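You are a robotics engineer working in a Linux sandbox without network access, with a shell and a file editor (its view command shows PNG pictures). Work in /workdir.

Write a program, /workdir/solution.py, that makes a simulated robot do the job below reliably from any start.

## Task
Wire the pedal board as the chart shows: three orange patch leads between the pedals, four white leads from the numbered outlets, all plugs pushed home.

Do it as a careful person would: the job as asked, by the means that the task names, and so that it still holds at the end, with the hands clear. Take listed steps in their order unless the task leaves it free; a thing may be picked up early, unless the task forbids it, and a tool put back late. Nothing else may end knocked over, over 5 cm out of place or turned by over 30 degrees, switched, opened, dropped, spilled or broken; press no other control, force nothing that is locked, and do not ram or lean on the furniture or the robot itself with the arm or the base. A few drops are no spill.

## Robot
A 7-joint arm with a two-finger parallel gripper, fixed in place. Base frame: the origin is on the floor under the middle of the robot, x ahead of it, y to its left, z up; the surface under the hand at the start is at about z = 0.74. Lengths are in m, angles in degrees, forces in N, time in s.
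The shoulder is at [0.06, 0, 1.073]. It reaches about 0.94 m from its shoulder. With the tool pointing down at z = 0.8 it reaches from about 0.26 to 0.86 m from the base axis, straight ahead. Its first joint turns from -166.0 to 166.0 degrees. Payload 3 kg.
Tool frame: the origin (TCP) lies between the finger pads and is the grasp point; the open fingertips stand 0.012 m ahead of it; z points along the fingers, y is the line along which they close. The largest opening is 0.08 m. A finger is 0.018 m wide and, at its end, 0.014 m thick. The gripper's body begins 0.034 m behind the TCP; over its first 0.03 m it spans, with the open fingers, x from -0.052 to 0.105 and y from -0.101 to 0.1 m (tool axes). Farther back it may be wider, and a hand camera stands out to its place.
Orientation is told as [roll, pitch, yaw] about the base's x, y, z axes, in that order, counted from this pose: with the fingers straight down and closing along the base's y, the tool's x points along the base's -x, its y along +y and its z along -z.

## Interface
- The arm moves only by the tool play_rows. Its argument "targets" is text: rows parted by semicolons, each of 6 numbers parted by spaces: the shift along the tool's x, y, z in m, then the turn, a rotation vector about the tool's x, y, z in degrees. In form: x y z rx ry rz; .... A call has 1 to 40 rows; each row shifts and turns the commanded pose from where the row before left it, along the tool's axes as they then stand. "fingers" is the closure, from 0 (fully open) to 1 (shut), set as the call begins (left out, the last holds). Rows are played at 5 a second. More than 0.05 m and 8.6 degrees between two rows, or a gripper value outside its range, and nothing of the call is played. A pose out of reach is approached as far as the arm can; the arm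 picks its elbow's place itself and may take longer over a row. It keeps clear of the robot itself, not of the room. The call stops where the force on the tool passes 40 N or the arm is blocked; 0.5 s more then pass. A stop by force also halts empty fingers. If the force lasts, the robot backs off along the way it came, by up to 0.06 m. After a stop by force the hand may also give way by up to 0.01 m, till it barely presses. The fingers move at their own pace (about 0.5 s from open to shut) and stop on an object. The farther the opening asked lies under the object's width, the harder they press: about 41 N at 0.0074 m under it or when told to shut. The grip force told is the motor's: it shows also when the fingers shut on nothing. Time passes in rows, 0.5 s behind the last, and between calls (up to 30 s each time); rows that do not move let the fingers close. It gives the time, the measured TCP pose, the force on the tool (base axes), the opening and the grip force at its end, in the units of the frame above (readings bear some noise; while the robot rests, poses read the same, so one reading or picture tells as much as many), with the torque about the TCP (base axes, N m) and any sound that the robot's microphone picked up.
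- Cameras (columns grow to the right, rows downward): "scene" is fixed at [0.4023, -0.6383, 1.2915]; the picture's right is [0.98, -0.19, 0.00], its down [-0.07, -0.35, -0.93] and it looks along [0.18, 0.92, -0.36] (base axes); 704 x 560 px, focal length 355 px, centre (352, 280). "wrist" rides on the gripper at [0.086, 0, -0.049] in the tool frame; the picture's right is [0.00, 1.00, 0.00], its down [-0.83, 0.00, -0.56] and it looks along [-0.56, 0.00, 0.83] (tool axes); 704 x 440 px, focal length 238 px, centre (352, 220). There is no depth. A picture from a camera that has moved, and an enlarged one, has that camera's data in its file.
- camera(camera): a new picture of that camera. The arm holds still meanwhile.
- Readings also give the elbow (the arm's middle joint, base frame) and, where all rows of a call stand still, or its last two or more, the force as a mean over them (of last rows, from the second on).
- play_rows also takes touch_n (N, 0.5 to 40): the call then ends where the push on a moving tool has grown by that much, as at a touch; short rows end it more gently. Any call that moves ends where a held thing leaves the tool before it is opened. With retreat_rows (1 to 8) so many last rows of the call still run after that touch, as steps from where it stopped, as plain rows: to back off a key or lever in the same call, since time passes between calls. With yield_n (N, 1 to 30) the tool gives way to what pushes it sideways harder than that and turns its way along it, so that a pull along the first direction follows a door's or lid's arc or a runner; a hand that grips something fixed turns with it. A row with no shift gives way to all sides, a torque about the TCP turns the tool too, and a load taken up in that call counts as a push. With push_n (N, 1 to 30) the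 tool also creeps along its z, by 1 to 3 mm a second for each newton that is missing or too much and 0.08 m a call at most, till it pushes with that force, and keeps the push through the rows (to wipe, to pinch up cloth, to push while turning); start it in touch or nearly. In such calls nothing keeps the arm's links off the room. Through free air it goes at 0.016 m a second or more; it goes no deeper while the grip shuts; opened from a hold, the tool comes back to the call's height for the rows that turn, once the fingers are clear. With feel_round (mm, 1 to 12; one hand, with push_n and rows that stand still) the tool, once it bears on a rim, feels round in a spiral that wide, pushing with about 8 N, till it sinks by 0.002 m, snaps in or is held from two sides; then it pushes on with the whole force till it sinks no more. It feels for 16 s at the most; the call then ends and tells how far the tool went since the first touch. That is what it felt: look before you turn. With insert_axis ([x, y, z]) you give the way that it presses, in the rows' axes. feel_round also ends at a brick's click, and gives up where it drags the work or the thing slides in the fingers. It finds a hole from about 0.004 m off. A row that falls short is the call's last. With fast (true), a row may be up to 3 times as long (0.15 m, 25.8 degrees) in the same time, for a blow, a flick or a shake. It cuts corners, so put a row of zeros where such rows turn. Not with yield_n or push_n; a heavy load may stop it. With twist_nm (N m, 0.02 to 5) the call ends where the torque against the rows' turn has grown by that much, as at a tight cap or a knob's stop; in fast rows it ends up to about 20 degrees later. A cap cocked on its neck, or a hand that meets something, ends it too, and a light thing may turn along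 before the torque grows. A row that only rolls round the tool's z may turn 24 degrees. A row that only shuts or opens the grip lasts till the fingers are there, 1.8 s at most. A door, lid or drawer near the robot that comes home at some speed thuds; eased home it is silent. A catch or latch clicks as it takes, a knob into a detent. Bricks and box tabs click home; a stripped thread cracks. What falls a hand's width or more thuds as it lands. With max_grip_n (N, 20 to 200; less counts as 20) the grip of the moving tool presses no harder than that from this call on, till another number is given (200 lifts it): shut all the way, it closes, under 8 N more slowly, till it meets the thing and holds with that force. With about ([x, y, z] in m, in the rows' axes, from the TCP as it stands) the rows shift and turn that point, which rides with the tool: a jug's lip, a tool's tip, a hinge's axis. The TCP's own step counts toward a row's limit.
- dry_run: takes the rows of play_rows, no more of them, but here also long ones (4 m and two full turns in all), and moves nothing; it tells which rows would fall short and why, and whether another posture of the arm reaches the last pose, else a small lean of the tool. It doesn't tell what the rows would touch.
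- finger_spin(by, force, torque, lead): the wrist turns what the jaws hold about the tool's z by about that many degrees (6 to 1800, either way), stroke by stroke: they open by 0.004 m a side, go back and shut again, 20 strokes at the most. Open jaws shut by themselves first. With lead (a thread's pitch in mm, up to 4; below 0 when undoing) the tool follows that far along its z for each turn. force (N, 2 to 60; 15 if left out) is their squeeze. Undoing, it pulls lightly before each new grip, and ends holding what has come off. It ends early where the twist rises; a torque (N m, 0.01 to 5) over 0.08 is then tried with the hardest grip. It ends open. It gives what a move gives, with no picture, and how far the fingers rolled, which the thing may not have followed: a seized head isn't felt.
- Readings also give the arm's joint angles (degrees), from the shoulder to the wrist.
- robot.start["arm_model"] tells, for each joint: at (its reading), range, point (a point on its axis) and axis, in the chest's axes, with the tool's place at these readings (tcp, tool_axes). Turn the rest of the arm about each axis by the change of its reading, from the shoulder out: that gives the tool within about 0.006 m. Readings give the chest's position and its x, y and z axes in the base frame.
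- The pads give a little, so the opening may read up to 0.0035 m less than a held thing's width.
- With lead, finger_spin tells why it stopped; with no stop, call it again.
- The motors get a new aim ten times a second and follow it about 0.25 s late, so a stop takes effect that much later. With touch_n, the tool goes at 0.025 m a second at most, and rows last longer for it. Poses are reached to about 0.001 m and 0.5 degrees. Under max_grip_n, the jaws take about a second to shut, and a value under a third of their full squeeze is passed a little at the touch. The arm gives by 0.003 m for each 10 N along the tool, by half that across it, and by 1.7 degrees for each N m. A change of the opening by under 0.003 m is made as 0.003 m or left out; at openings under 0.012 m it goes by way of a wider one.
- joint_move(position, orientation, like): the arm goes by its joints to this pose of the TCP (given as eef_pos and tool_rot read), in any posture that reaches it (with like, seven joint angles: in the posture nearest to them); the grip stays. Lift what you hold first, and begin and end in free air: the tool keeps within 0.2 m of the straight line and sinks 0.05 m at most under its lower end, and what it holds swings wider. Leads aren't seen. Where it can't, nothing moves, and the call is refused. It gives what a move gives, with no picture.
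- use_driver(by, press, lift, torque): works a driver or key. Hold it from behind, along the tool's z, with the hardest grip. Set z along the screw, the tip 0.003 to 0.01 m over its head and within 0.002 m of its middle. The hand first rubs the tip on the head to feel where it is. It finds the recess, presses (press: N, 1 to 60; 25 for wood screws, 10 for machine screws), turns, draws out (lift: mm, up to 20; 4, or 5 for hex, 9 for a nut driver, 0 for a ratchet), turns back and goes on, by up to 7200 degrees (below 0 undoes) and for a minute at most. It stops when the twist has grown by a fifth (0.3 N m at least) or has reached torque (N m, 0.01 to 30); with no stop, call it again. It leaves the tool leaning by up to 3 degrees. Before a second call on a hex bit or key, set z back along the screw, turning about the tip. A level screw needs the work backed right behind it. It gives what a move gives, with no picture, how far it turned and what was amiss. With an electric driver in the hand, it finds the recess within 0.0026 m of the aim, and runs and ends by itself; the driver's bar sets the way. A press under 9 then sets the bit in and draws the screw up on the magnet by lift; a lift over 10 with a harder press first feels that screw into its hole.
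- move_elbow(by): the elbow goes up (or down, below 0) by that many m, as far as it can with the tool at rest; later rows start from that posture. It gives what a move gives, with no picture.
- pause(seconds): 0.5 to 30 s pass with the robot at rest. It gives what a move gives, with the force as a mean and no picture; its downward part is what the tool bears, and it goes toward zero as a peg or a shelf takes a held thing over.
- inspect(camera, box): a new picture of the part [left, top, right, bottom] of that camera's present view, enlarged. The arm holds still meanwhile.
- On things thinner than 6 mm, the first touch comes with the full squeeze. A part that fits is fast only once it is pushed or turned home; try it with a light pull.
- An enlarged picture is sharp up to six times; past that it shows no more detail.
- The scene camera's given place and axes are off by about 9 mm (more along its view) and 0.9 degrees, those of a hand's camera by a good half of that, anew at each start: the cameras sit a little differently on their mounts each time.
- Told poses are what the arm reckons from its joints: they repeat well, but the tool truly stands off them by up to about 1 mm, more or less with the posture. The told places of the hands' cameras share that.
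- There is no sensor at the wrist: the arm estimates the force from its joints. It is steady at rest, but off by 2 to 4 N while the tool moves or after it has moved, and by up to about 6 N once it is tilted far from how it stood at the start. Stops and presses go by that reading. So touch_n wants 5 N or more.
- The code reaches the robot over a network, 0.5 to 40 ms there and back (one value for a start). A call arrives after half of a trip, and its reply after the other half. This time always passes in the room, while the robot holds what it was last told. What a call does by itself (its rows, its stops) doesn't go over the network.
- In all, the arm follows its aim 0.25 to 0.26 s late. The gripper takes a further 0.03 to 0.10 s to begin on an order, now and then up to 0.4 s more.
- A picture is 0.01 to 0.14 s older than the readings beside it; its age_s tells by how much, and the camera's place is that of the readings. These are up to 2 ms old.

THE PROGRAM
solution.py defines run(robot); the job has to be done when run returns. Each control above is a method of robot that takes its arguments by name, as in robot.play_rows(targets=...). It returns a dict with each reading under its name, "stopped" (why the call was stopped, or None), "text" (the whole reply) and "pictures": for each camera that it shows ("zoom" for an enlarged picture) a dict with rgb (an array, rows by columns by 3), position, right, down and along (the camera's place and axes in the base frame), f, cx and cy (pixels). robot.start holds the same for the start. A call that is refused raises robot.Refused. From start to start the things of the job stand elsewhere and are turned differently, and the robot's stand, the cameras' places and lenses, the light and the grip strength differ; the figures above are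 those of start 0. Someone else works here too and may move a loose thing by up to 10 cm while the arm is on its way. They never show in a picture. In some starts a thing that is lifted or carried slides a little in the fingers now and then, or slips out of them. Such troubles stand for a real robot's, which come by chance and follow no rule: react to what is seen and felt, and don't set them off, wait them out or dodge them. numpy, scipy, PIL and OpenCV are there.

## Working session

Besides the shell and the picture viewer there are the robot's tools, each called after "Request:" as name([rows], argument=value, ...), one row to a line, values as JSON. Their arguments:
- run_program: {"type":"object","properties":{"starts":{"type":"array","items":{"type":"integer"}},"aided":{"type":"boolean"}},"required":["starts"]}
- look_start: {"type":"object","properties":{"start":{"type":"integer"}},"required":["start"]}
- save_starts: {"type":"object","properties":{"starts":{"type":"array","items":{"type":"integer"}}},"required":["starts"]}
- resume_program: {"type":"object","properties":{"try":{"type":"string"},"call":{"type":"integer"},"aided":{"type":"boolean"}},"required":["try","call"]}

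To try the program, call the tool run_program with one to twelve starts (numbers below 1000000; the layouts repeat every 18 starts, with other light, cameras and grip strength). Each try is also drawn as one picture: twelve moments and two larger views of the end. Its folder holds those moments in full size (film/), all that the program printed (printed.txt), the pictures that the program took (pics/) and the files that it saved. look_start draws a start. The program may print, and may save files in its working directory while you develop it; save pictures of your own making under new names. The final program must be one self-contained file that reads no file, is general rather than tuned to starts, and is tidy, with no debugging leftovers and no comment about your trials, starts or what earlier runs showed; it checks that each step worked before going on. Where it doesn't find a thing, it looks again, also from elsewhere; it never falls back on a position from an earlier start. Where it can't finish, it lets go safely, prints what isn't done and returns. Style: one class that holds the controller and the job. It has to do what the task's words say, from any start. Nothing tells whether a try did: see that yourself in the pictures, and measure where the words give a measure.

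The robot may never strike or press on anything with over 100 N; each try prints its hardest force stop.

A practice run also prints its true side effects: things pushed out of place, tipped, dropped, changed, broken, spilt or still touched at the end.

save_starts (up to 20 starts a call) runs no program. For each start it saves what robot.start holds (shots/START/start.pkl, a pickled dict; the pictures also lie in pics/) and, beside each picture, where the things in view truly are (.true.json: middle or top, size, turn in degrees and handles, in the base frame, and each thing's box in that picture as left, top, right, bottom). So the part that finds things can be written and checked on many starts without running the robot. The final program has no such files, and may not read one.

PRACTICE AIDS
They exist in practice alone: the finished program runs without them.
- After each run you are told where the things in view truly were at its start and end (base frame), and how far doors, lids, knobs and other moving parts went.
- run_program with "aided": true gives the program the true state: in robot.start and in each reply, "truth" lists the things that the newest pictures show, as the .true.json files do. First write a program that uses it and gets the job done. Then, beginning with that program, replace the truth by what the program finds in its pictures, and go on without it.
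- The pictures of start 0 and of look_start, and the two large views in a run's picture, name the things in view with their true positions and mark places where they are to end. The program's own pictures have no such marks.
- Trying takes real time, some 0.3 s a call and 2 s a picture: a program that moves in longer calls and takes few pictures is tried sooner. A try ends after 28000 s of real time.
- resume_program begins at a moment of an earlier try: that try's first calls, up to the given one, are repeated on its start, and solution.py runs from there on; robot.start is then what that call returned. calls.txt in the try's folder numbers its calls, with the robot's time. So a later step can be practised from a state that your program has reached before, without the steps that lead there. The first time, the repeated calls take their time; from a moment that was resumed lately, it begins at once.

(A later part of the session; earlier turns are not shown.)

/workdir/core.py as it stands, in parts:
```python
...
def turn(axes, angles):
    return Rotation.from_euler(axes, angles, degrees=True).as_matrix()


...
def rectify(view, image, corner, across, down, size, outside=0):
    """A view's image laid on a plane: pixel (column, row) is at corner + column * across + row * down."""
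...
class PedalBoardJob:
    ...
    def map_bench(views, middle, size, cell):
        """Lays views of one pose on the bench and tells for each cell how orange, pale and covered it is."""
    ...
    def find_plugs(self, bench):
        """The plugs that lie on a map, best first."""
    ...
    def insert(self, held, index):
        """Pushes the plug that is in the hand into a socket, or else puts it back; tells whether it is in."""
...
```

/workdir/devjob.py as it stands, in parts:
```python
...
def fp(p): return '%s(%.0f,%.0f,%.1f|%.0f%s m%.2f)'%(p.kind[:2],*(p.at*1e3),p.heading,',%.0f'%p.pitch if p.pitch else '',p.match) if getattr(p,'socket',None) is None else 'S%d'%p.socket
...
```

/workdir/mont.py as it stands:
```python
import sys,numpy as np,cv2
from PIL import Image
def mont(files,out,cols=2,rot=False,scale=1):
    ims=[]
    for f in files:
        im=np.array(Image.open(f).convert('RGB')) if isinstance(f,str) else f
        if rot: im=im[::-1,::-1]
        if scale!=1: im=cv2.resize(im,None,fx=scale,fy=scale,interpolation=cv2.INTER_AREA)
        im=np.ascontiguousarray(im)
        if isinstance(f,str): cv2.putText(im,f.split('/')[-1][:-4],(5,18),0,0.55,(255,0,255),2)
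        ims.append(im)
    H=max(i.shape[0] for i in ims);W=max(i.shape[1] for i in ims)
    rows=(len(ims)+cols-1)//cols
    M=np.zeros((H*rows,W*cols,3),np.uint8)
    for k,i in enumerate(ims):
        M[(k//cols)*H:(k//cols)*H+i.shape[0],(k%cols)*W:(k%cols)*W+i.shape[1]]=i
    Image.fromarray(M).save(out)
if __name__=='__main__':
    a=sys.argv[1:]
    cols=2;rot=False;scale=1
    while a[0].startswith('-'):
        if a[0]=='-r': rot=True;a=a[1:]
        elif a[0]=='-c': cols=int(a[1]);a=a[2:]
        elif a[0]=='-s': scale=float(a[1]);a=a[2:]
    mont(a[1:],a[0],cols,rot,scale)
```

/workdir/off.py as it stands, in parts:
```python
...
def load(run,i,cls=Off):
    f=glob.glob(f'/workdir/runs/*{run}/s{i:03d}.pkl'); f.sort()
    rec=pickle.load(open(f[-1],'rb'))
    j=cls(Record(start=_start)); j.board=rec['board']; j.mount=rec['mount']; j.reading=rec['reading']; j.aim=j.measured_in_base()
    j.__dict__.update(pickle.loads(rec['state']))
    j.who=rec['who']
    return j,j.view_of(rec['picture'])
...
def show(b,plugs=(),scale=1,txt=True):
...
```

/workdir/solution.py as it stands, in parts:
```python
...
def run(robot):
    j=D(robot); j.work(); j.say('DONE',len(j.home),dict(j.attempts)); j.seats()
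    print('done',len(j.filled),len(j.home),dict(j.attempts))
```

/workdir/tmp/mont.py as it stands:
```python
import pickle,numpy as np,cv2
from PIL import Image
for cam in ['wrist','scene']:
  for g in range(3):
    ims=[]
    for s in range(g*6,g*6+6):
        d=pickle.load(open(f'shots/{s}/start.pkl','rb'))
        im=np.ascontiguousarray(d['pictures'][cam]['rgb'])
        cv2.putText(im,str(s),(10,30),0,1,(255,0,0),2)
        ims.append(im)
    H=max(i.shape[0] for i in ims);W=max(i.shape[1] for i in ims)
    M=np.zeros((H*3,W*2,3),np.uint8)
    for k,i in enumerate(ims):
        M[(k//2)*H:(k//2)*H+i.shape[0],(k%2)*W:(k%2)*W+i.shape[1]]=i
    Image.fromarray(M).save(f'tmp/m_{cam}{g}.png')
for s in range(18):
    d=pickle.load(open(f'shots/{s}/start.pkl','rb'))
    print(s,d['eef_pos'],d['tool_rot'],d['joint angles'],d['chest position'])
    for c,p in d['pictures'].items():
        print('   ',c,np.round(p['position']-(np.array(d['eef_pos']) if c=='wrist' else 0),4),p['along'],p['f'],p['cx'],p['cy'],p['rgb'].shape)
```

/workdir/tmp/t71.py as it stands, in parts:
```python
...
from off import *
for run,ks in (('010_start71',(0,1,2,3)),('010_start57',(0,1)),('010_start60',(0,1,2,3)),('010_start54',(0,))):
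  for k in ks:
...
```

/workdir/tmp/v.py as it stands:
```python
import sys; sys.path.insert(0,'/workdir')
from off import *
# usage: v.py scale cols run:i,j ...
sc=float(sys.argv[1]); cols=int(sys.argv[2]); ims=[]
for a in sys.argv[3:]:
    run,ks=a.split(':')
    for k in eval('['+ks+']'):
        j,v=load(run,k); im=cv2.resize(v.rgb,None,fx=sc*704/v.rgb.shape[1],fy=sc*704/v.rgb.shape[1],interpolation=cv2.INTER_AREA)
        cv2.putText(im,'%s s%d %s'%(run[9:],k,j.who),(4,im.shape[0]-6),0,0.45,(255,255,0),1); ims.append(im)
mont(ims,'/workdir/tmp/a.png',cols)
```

View /workdir/tmp/a.png

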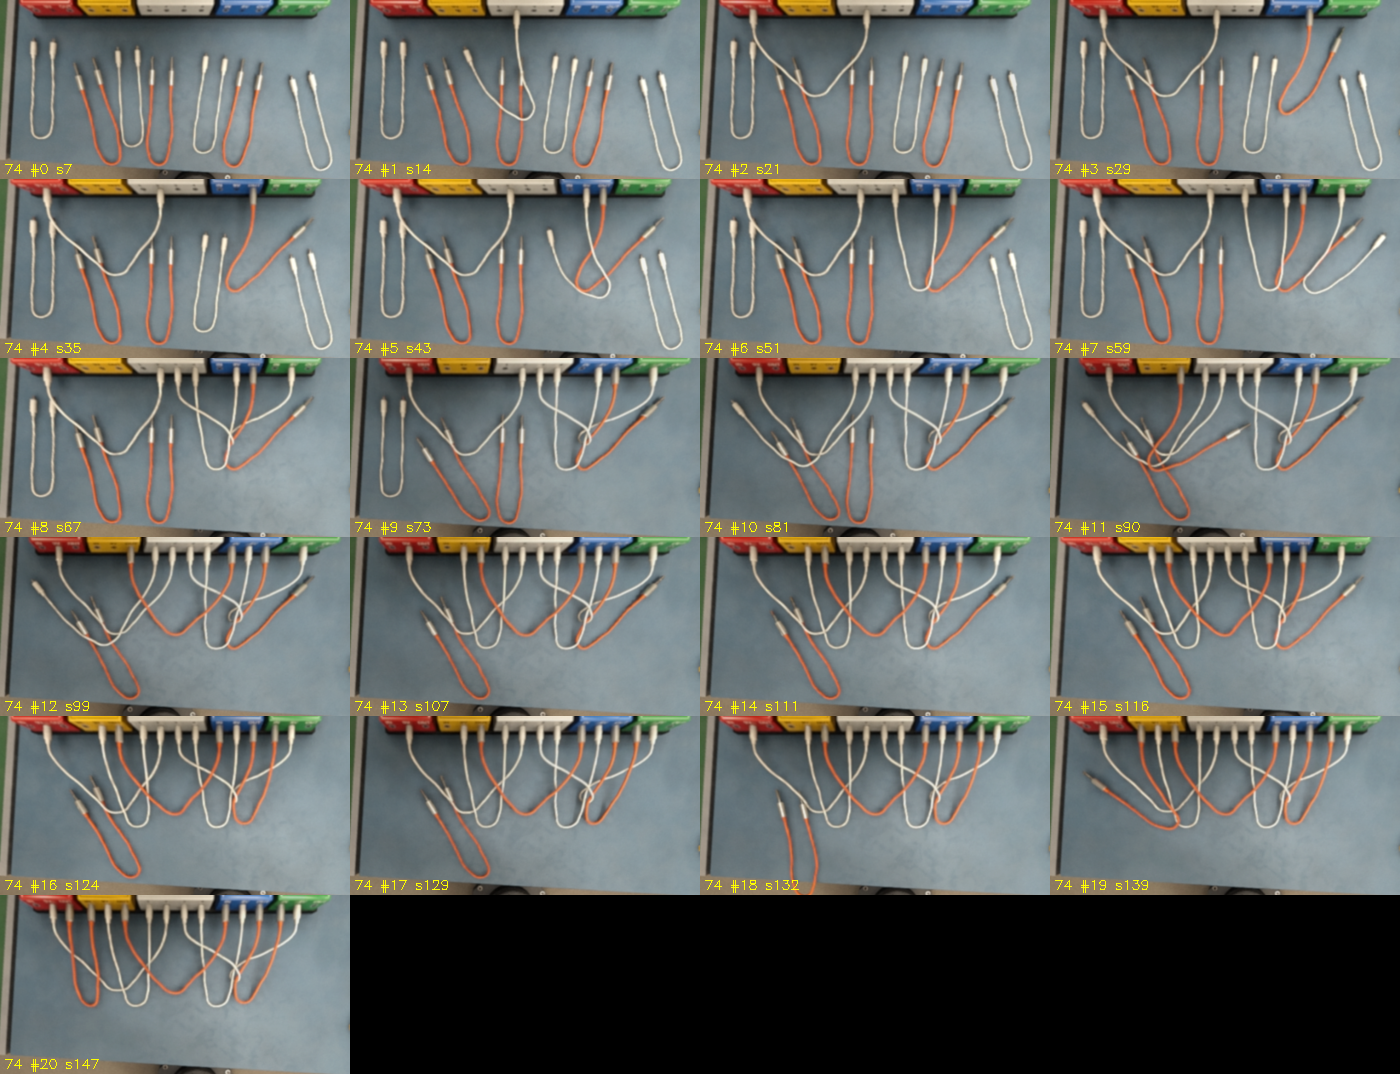

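```bash
cd /workdir && grep -B8 -A1 -E 'take held.*gap [0-5]\.' runs/011_start74/log.txt | cut -c1-210; grep -B9 -A7 'lined None' runs/011_start75/log.txt | cut -c1-200
```

```text
    [take] t156 n6 at [238.3 -62.7  78.2] err [-0.2  0.4 -0.8] 0.3 F [0. 1. 0.] gap 21.4 q4 116 r4
    shot 33 take
  lying pa(240,-59,5.3|-24,1 m0.52)
  plan cost 0.6 lean 12 skew 0 slide 0 open 21 back 12
    [land] t158 n2 at [238.9 -61.9  36.8] err [ 0.5  0.8 -1.2] 0.1 F [0. 1. 2.] gap 21.4 q4 114 r3
    [land] t159 n1 at [238.4 -61.9  14. ] err [0.  0.8 0. ] 0.4 F [-1.  1.  5.] gap 21.4 q4 112 {'touch_n': 9} r6
    [grip] t160 n1 at [238.8 -62.1  14. ] err [0.5 0.6 0. ] 0.5 F [-1.  1.  5.] gap 11.2 q4 112 r6
    [draw_out] t162 n4 at [233.1 -73.2  70.3] err [-0.5  0.5 -4.7] 0.5 F [-1.  1.  2.] gap 5.0 q4 118 stopped in row 4: the held thing left the tool; the commande r8
  take held(-1.3,-0.0,9.1 lean 11.3 m0.00) gap 5.0
  lined None
--
    [take] t311 n4 at [-205.  -143.1   78. ] err [-0.2 -0.7  0.7] 0.3 F [-2.  0.  2.] gap 20.5 q4 99 r3
    shot 71 take
  lying pa(-205,-140,6.2|16,1 m0.54)
  plan cost 1.0 lean 0 skew -0 slide 0 open 21 back 51
    [land] t313 n2 at [-205.9 -142.7   37.2] err [-1.3 -0.6  0.9] 0.3 F [-0.  2.  2.] gap 20.5 q4 97 r4
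    [land] t314 n1 at [-205.9 -142.9   13.1] err [-1.2 -0.9  0.8] 0.2 F [0. 0. 1.] gap 20.5 q4 96 {'touch_n': 9} r10
    [grip] t315 n1 at [-206.  -143.    13.2] err [-1.3 -0.9  0.9] 0.3 F [-0.  0.  1.] gap 11.9 q4 96 r3
    [draw_out] t317 n6 at [-191.  -191.3   57.1] err [ -0.4  -0.2 -17.9] 0.3 F [-1.  1.  1.] gap 5.0 q4 110 stopped in row 6: the held thing left the tool; the commande r9
  take held(-2.5,-0.0,6.8 lean -1.1 m0.00) gap 5.0
  lined None
    [grip] t146 n1 at [-133.4  -66.8   13.5] err [-0.1  0.1  0.3] 0.2 F [ 2. -1.  0.] gap 9.3 q4 114 r11
    [draw_out] t147 n4 at [-128.8  -77.8   74.9] err [ 0.5  0.4 -0.1] 0.2 F [ 1. -0. -0.] gap 9.3 q4 119 r13
  take held(-1.7,-0.0,9.3 lean 5.1 m0.00) gap 9.3
    [line_up] t149 n4 at [-119.8 -112.8   75.5] err [0.2 0.4 0.5] 0.2 F [2. 0. 0.] gap 9.3 q4 125 r10
    shot 34 sight
  sight held(-2.6,-1.4,9.7 lean 5.6 m0.56) None
    [line_up] t150 n2 at [-144.4 -112.7   74.7] err [-0.4  0.6 -0.3] 0.1 F [1. 1. 0.] gap 9.3 q4 123 r8
    shot 35 sight
  sight held(-2.8,-1.7,9.1 lean 5.6 m0.58) None
  lined None
    [put_down] t152 n5 at [-129.1  -77.1   75.3] err [0.3 0.9 0.3] 0.3 F [ 1. -2. -0.] gap 9.3 q4 119 r11
    [land] t153 n2 at [-129.   -76.9   62.1] err [0.4 1.1 0.1] 0.4 F [ 1. -1.  1.] gap 9.3 q4 118 r6
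    [land] t155 n1 at [-128.9  -77.3   15.3] err [ 0.6  0.7 -0.2] 0.4 F [ 1. -0.  0.] gap 9.3 q4 116 {'touch_n': 9} r18
    [let_go] t156 n1 at [-129.5  -77.7   15.3] err [-0.1  0.3 -0.2] 0.4 F [ 2. -0.  1.] gap 20.4 q4 116 r8
    [rise] t157 n3 at [-129.   -76.9  100. ] err [0.4 1.1 0. ] 0.4 F [ 0. -1. -0.] gap 20.4 q4 119 r4
RESULT 4 False t 157 real 620
    [look_over] t159 n7 at [   0.7 -108.5  322.6] err [0.7 0.2 0.3] 0.2 F [0. 0. 0.] gap 20.4 q4 102 r4
--
    [grip] t311 n1 at [113.2 -33.6  14. ] err [0.1 0.1 0.1] 0.2 F [-0. -1.  1.] gap 9.6 q4 122 r5
    [draw_out] t313 n4 at [113.8 -46.1  75.5] err [ 0.6 -0.3  0.5] 0.2 F [ 1. -1.  0.] gap 9.6 q4 127 r11
  take held(-1.2,-0.0,10.0 lean 11.5 m0.00) gap 9.6
    [line_up] t314 n3 at [ 119.9 -113.5   74.9] err [-0.1 -0.3 -0.1] 0.2 F [ 1. -1.  0.] gap 9.6 q4 136 r10
    shot 75 sight
  sight held(-2.7,-1.2,10.2 lean 11.6 m0.61) None
    [line_up] t316 n2 at [ 144.2 -113.    75.2] err [0.2 0.2 0.2] 0.3 F [ 0.  0. -0.] gap 9.6 q4 136 r10
    shot 76 sight
  sight held(-2.0,-1.2,9.8 lean 11.9 m0.61) None
  lined None
    [put_down] t317 n4 at [112.3 -45.   75.7] err [-0.6  0.1  0.7] 0.2 F [0. 0. 0.] gap 9.6 q4 127 r10
    [land] t318 n2 at [112.3 -44.3  40.4] err [-0.6  0.8  0.2] 0.1 F [1. 0. 2.] gap 9.6 q4 125 r7
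    [land] t320 n1 at [112.6 -44.8  16.6] err [-0.2  0.3  0.4] 0.2 F [ 1. -1.  2.] gap 9.6 q4 124 {'touch_n': 9} r10
    [let_go] t321 n1 at [112.6 -44.8  16.7] err [-0.2  0.3  0.5] 0.2 F [ 1. -1.  2.] gap 19.5 q4 124 r5
    [rise] t322 n3 at [113.5 -44.8 100.6] err [0.6 0.3 0.6] 0.2 F [-0.  0.  0.] gap 19.5 q4 128 r3
RESULT 11 False t 322 real 1302
    [look_over] t324 n7 at [   0.9 -109.1  323.2] err [ 0.9 -0.5  0.9] 0.2 F [ 1. -1. -1.] gap 19.5 q4 102 r4
```

```bash
cd /workdir && python3 tmp/v.py 0.66 3 011_start75:34,35,75,76 011_start74:108,109 
```

```text
(no output)
```

View /workdir/tmp/a.png

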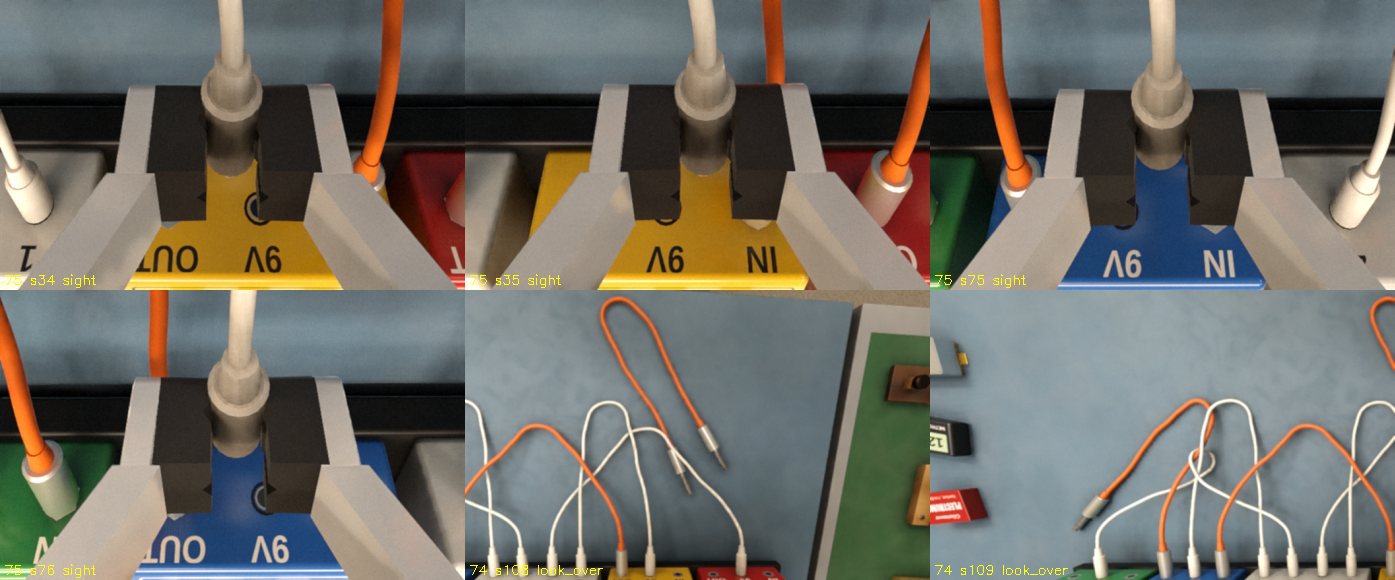

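```bash
cd /workdir && for r in 73 74 75; do awk '/^STEP/{printf "\n%s>%s ",substr($3,1,2),$5} /shot.*sight/{s=$2} /^  sight/{printf "s%s:%s%s ",s,($NF=="None"?"-":"+"),$4}' runs/011_start$r/log.txt | grep ':' | tr '\n' '|'; echo; done; grep -n -A22 'def line_up' tmp/src_v2/60_plug.py; python3 tmp/v.py 0.49 4 011_start75:12,13,19,20,26,27,41,42,43,49,50,56
```

```text
pa>-> s12:+-0.6 s13:+-0.5 |po>-> s19:+-0.1 s20:+0.3 |po>-> s26:+2.7 s27:+2.9 |pa>-> s33:+-0.9 s34:+-0.7 |pa>-> s40:+8.3 s41:+8.5 |po>-> s47:+-0.2 s48:+-0.1 |po>-> s54:+0.0 s55:+-0.2 |po>-> s61:+2.7 s62:+2.9 |pa>-> s68:+-0.7 s69:+-0.5 |pa>-> s81:+5.8 s82:+5.7 |po>-> s89:+0.2 s90:+0.1 |po>-> s97:+5.8 s98:+6.2 |po>-> s105:+-0.4 s106:+-0.3 |pa>-> s130:+5.3 s131:+5.4 |pa>-> s139:+17.0 s140:+17.2 |
po>-> s12:+0.4 s13:+0.6 |po>-> s19:+3.0 s20:+3.0 |pa>-> s26:+-0.6 s27:--0.6 |po>-> s40:+0.3 s41:+0.5 |po>-> s48:+0.5 s49:+0.5 |po>-> s56:+0.3 s57:+0.0 |po>-> s64:+0.0 s65:+0.3 |po>-> s78:+0.2 s79:+0.7 |pa>-> s86:+-0.4 s87:+-0.5 |pa>-> s95:+-0.6 s96:+-0.4 |po>-> s104:+15.1 s105:+15.4 |pa>-> s121:+-0.9 s122:+-0.8 |pa>-> s137:+-0.4 s138:--0.3 |pa>-> s144:+-0.7 s145:--0.5 |
pa>-> s12:+-0.5 s13:+-0.3 |pa>-> s19:-11.2 s20:+11.3 s21:+11.1 |po>-> s27:+0.1 s28:+0.8 |po>-> s34:-5.6 s35:-5.6 |pa>-> s42:+-0.3 s43:+-0.1 |pa>-> s51:+5.3 s52:+5.5 |po>-> s59:+-0.1 s60:+0.1 |po>-> s67:+0.1 s68:+0.5 |po>-> s75:-11.6 s76:-11.9 |po>-> s83:+-0.3 s84:+0.1 |po>-> s91:-11.6 s92:-11.6 s93:-12.3 |pa>-> s100:+-0.3 s101:+-0.2 |po>-> s108:+3.6 s109:+3.4 |pa>-> s116:+-0.3 s117:+-0.3 |po>-> s125:+0.1 s126:+0.2 |po>-> s133:+0.5 s134:+0.4 |
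11:    def line_up(self, held, index):
12-        """Brings a plug before a socket and measures both; returns how it is held and the socket's place."""
13-        shape = PLUGS[held.kind]
14-        level = self.socket_attitude(index, held.lean)
15-        if not self.carry(held, (np.array([SOCKET_X[index], -0.092 - shape.half, CARRY_Z]), attitude(0, min(held.lean, 4)))):
16-            return None
17-        view = self.shoot_held(held)
18-        pixel = self.spot_socket(view, index, 0.003)
19-        socket = SOCKETS[index] if pixel is None else cast(view, pixel, SOCKETS[index], INTO)
20-        views = [self.from_tool(view)]
21-        near = socket - (shape.tip + 0.022) * INTO - level @ held.at
22-        if not self.carry(held, (np.r_[near[:2], CARRY_Z - 0.008] - 0.012 * INTO, level), (near, level)):
23-            return None
24-        views.append(self.from_tool(self.shoot_held(held)))
25-        return self.fit_held(views, held), socket
26-
27-    def depth(self, held):
28-        """How far the held plug's tip is past the sockets' face."""
29-        position, axes = self.pose()
30-        return (position + axes @ held.at)[1] + PLUGS[held.kind].tip
31-
32-    def press(self, position, axes, overruns):
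33-        """Presses toward the board, step by step past a place, until a plug snaps; then eases off."""
```

View /workdir/tmp/a.png

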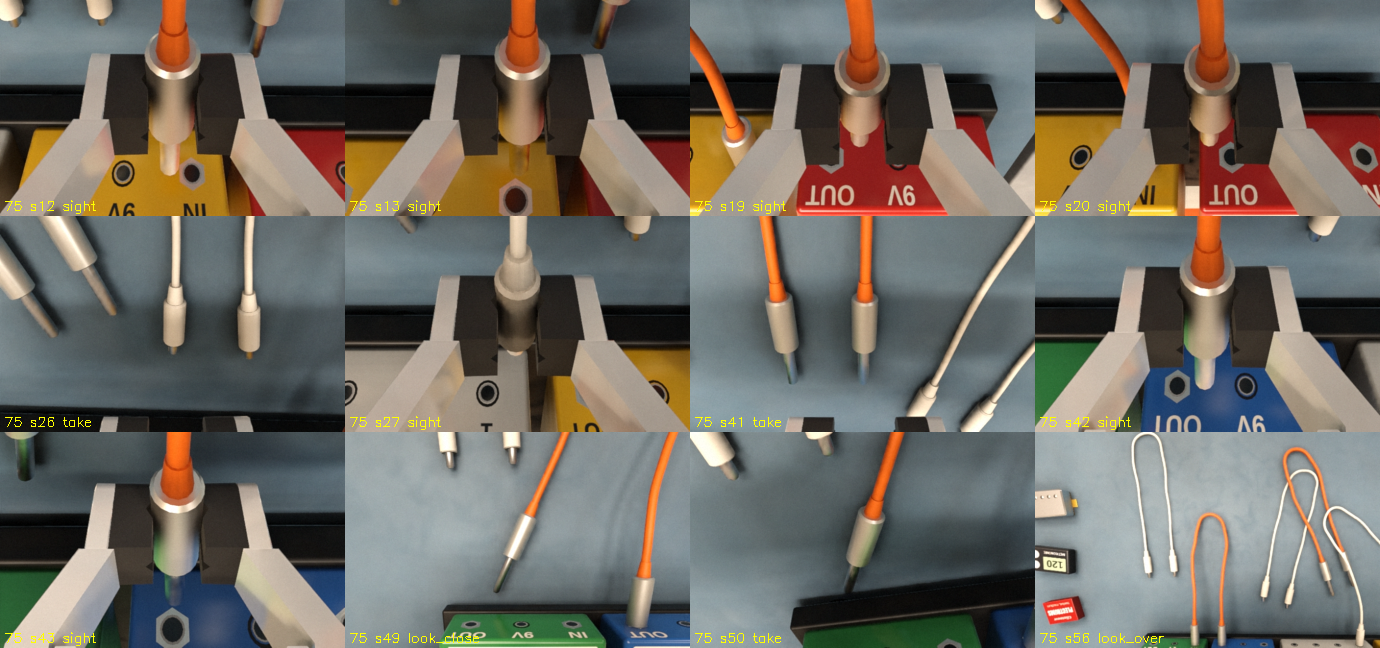

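```bash
cd /workdir && grep CHART runs/011_*/log.txt; python3 tmp/v.py 0.99 2 011_start73:6 011_start74:6 011_start75:6 010_start58:5
```

```text
runs/011_start73/log.txt:CHART s6
runs/011_start74/log.txt:CHART s6
runs/011_start75/log.txt:CHART s6
```

View /workdir/tmp/a.png

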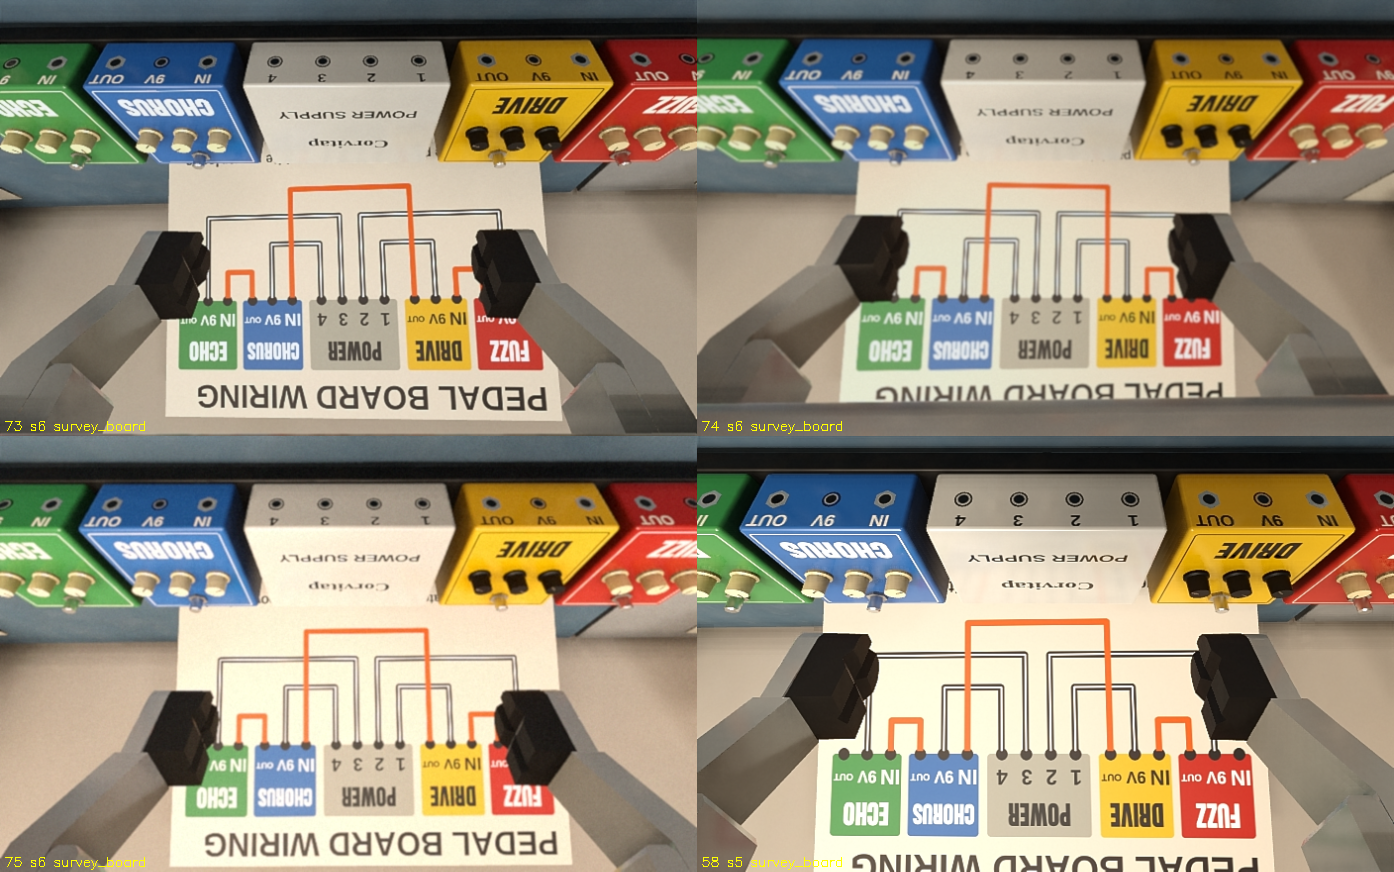

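```bash
cd /workdir && python3 - <<'E'
import json,glob,numpy as np
for s in range(18):
    T=json.load(open(glob.glob(f'shots/{s}/pics/*scene.true.json')[0]))
    T=T if isinstance(T,list) else T.get('things',T)
    if s==0: print([ (t['name']) for t in T])
    for t in T:
        if 'chart' in t['name'] or 'board' in t['name']: print(s,{k:v for k,v in t.items() if k not in('box',)})
E
cat > tmp/chart.py <<'E'
import sys,re; sys.path.insert(0,'/workdir')
from off import *
ims=[]
for d in sorted(glob.glob('runs/01[01]_*')):
    n=int(re.findall(r'CHART s(\d+)',open(d+'/log.txt').read())[0]); run=d[5:]
    j,v=load(run,n)
    im=rectify(v,v.rgb,np.array([-0.22,0.17,0.3]),0.0013*ALONG,-0.0013*UP,(340,230))
    cv2.putText(im,run[9:],(4,220),0,0.5,(255,0,0),1); ims.append(im)
mont(ims,'tmp/a.png',4)
E
python3 tmp/chart.py
```

```text
['power lead', 'power plug', 'power plug', 'patch lead', 'patch plug', 'patch plug', 'power lead', 'power plug', 'power plug', 'patch lead', 'patch plug', 'patch plug', 'power lead', 'power plug', 'power plug', 'patch lead']
```

View /workdir/tmp/a.png

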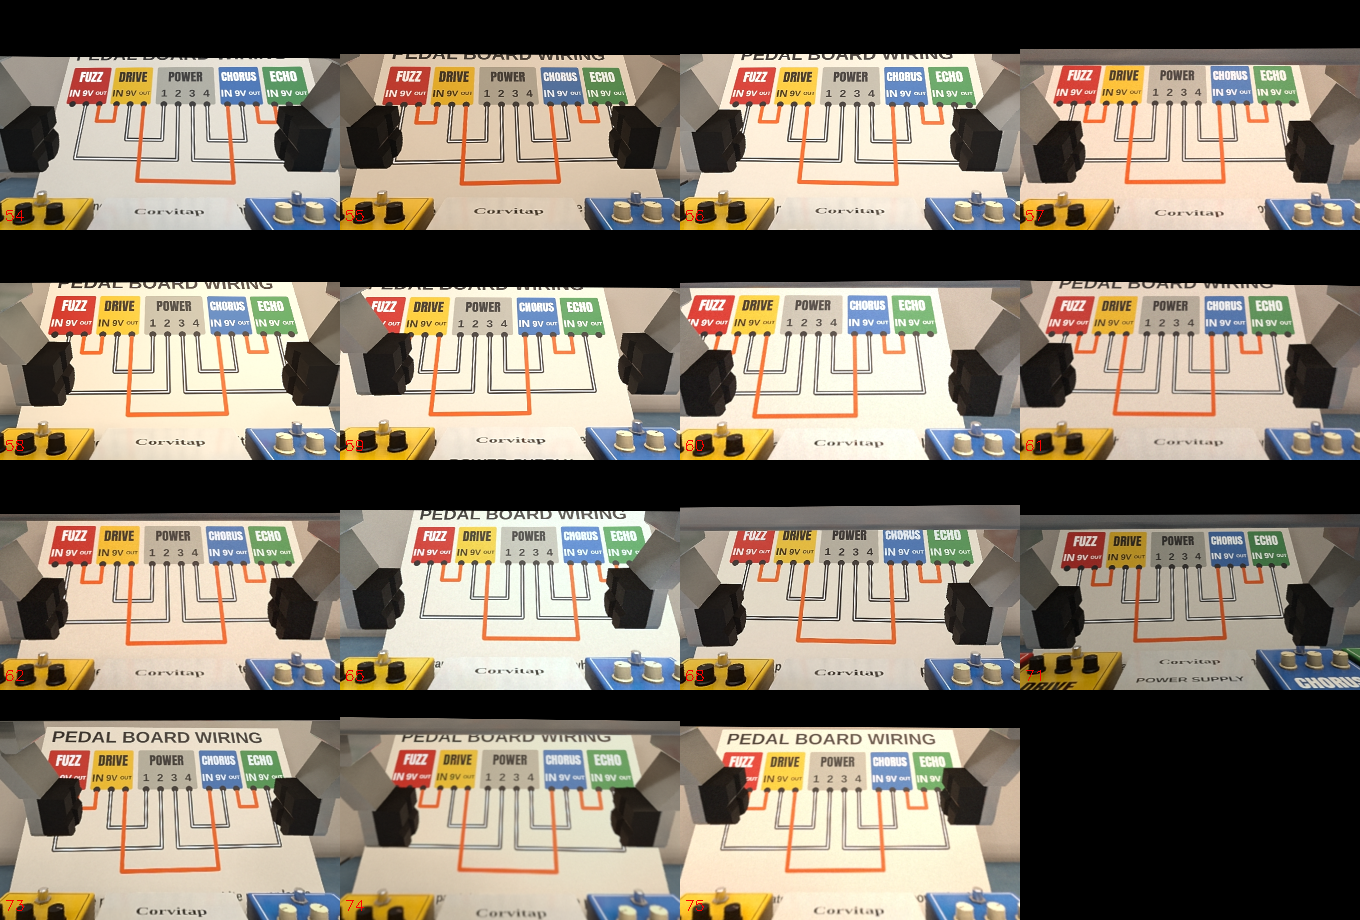

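```bash
cd /workdir && grep 'look_close' runs/011_start74/log.txt | tail -6; grep 'look_close' runs/011_start73/log.txt | tail -9; cat > tmp/close.py <<'E'
import sys,re; sys.path.insert(0,'/workdir')
from off import *
ims=[]
for a in sys.argv[1:]:
    run,ks=a.split(':'); L=open(sorted(glob.glob(f'runs/*{run}'))[-1]+'/log.txt').read()
    for k in eval('['+ks+']'):
        j,v=load(run,k); m=re.findall(r'STEP \w+ \w+\((-?\d+),(-?\d+),.*\|(-?\d+)',L[:L.index('shot %d '%k)])[-1]
        at=np.array([int(m[0]),int(m[1]),6])/1e3
        b=j.map_bench([v],at,(0.24,0.2),0.0005); P=j.find_plugs(b); print(run,k,m,[fp(p) for p in P])
        im=show(b,P); cv2.circle(im,(240,200),30,(255,0,0),1); ims.append(cv2.resize(im,None,fx=.7,fy=.7))
        ims.append(cv2.resize((np.dstack([b.orange,b.pale,b.covered*0.6+0.3*b.top])*255).astype(np.uint8),None,fx=.7,fy=.7))
mont(ims,'tmp/a.png',4)
E
python3 tmp/close.py 011_start74:110,114,127 011_start73:74,115
```

```text
    [look_close] t527 n9 at [-203.8  -64.1  133.1] err [ 1.7 -0.5 -1.1] 0.2 F [-1.  1.  1.] gap 18.2 q4 61 r13
    shot 127 look_close
    [look_close] t558 n6 at [-114.2  -97.6  130.4] err [-0.3 -0.3 -0.1] 0.3 F [-2.  1.  1.] gap 20.0 q4 85 r10
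    shot 135 look_close
    [look_close] t588 n8 at [-233.7  -58.1  146.9] err [0.  0.4 0.3] 0.2 F [0. 1. 2.] gap 17.6 q4 65 r8
    shot 142 look_close
    shot 95 look_close
    [look_close] t418 n8 at [310.2  10.4 130.9] err [ 0.  -0.   0.5] 0.1 F [1. 0. 0.] gap 16.1 q4 93 r10
    shot 103 look_close
    [look_close] t452 n6 at [-225.4  -22.8  155.1] err [-0.   0.1 -0.5] 0.2 F [ 2. -0. -1.] gap 16.1 q4 61 r10
    shot 115 look_close
    [look_close] t500 n6 at [-181.3  -40.8  137.5] err [-0.4 -0.3 -0.7] 0.2 F [ 1. -0.  1.] gap 19.6 q4 65 r8
    shot 128 look_close
    [look_close] t538 n6 at [-211.8  -43.4  141.2] err [ 0.3  0.1 -1.1] 0.2 F [-1.  2. -2.] gap 18.2 q4 61 r7
    shot 137 look_close
011_start74 110 ('-149', '-164', '25') ['pa(-203,-158,6.5|32 m0.93)', 'po(-167,-131,5.5|30 m0.78)', 'po(-36,-90,5.5|-12 m0.55)', 'po(-111,-166,5.5|20 m0.36)']
011_start74 114 ('-157', '-149', '24') ['pa(-201,-159,6.5|31 m0.92)', 'po(-167,-128,5.5|31 m0.80)', 'po(-110,-161,5.5|180 m0.38)']
011_start74 127 ('-166', '-129', '26') ['pa(-201,-159,6.5|31 m0.92)', 'po(-169,-126,5.5|32 m0.78)', 'po(-110,-162,5.5|177 m0.37)']
011_start73 74 ('-114', '-132', '-48') ['pa(-99,-127,6.5|-47 m0.66)', 'pa(-161,-175,6.5|72 m0.59)', 'po(-57,-87,5.5|-42 m0.58)', 'pa(-129,-158,6.5|-48 m0.44)', 'po(-230,-100,5.5|32 m0.33)']
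011_start73 115 ('-185', '-40', '-11') ['pa(-183,-39,6.5|-7 m0.68)']
```

View /workdir/tmp/a.png

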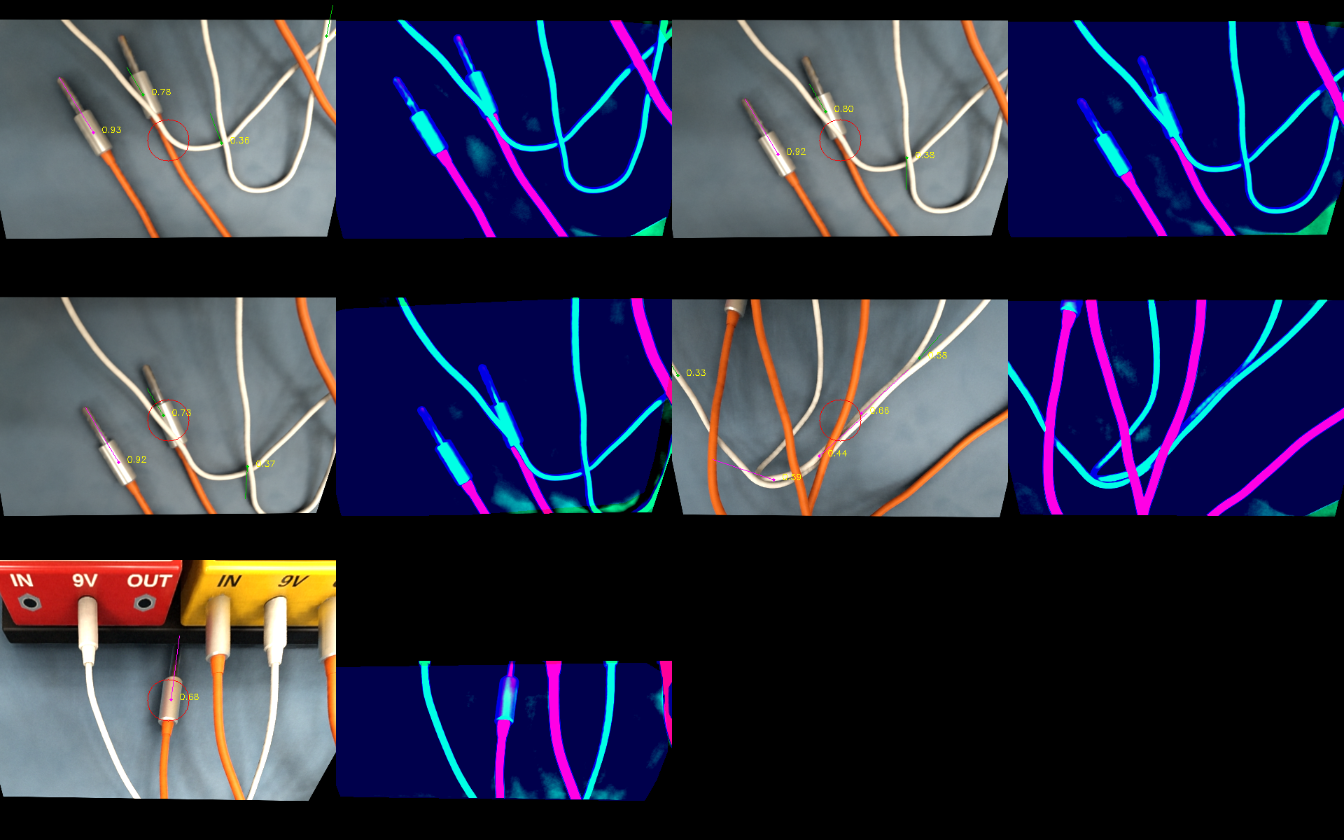

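```bash
cd /workdir && cp -r src tmp/src_v3 && cat > tmp/chart.py <<'E'
import sys,re; sys.path.insert(0,'/workdir')
from off import *
ims=[]
for run,n in (('011_start75',6),('010_start60',8),('010_start65',5)):
    j,v=load(run,n)
    for tilt in (20,25,30,35):
        down=turn('x',-tilt)@-UP
        im=rectify(v,v.rgb,np.array([-0.22,0.17,0.1])-0.17*down,0.0013*ALONG,0.0013*down,(340,200))
        for x in range(20,340,40): cv2.line(im,(x,0),(x,200),(0,255,0),1)
        cv2.putText(im,run[9:]+' %d'%tilt,(4,190),0,0.5,(255,0,0),1); ims.append(im)
mont(ims,'tmp/a.png',4)
E
python3 tmp/chart.py
```

```text
(no output)
```

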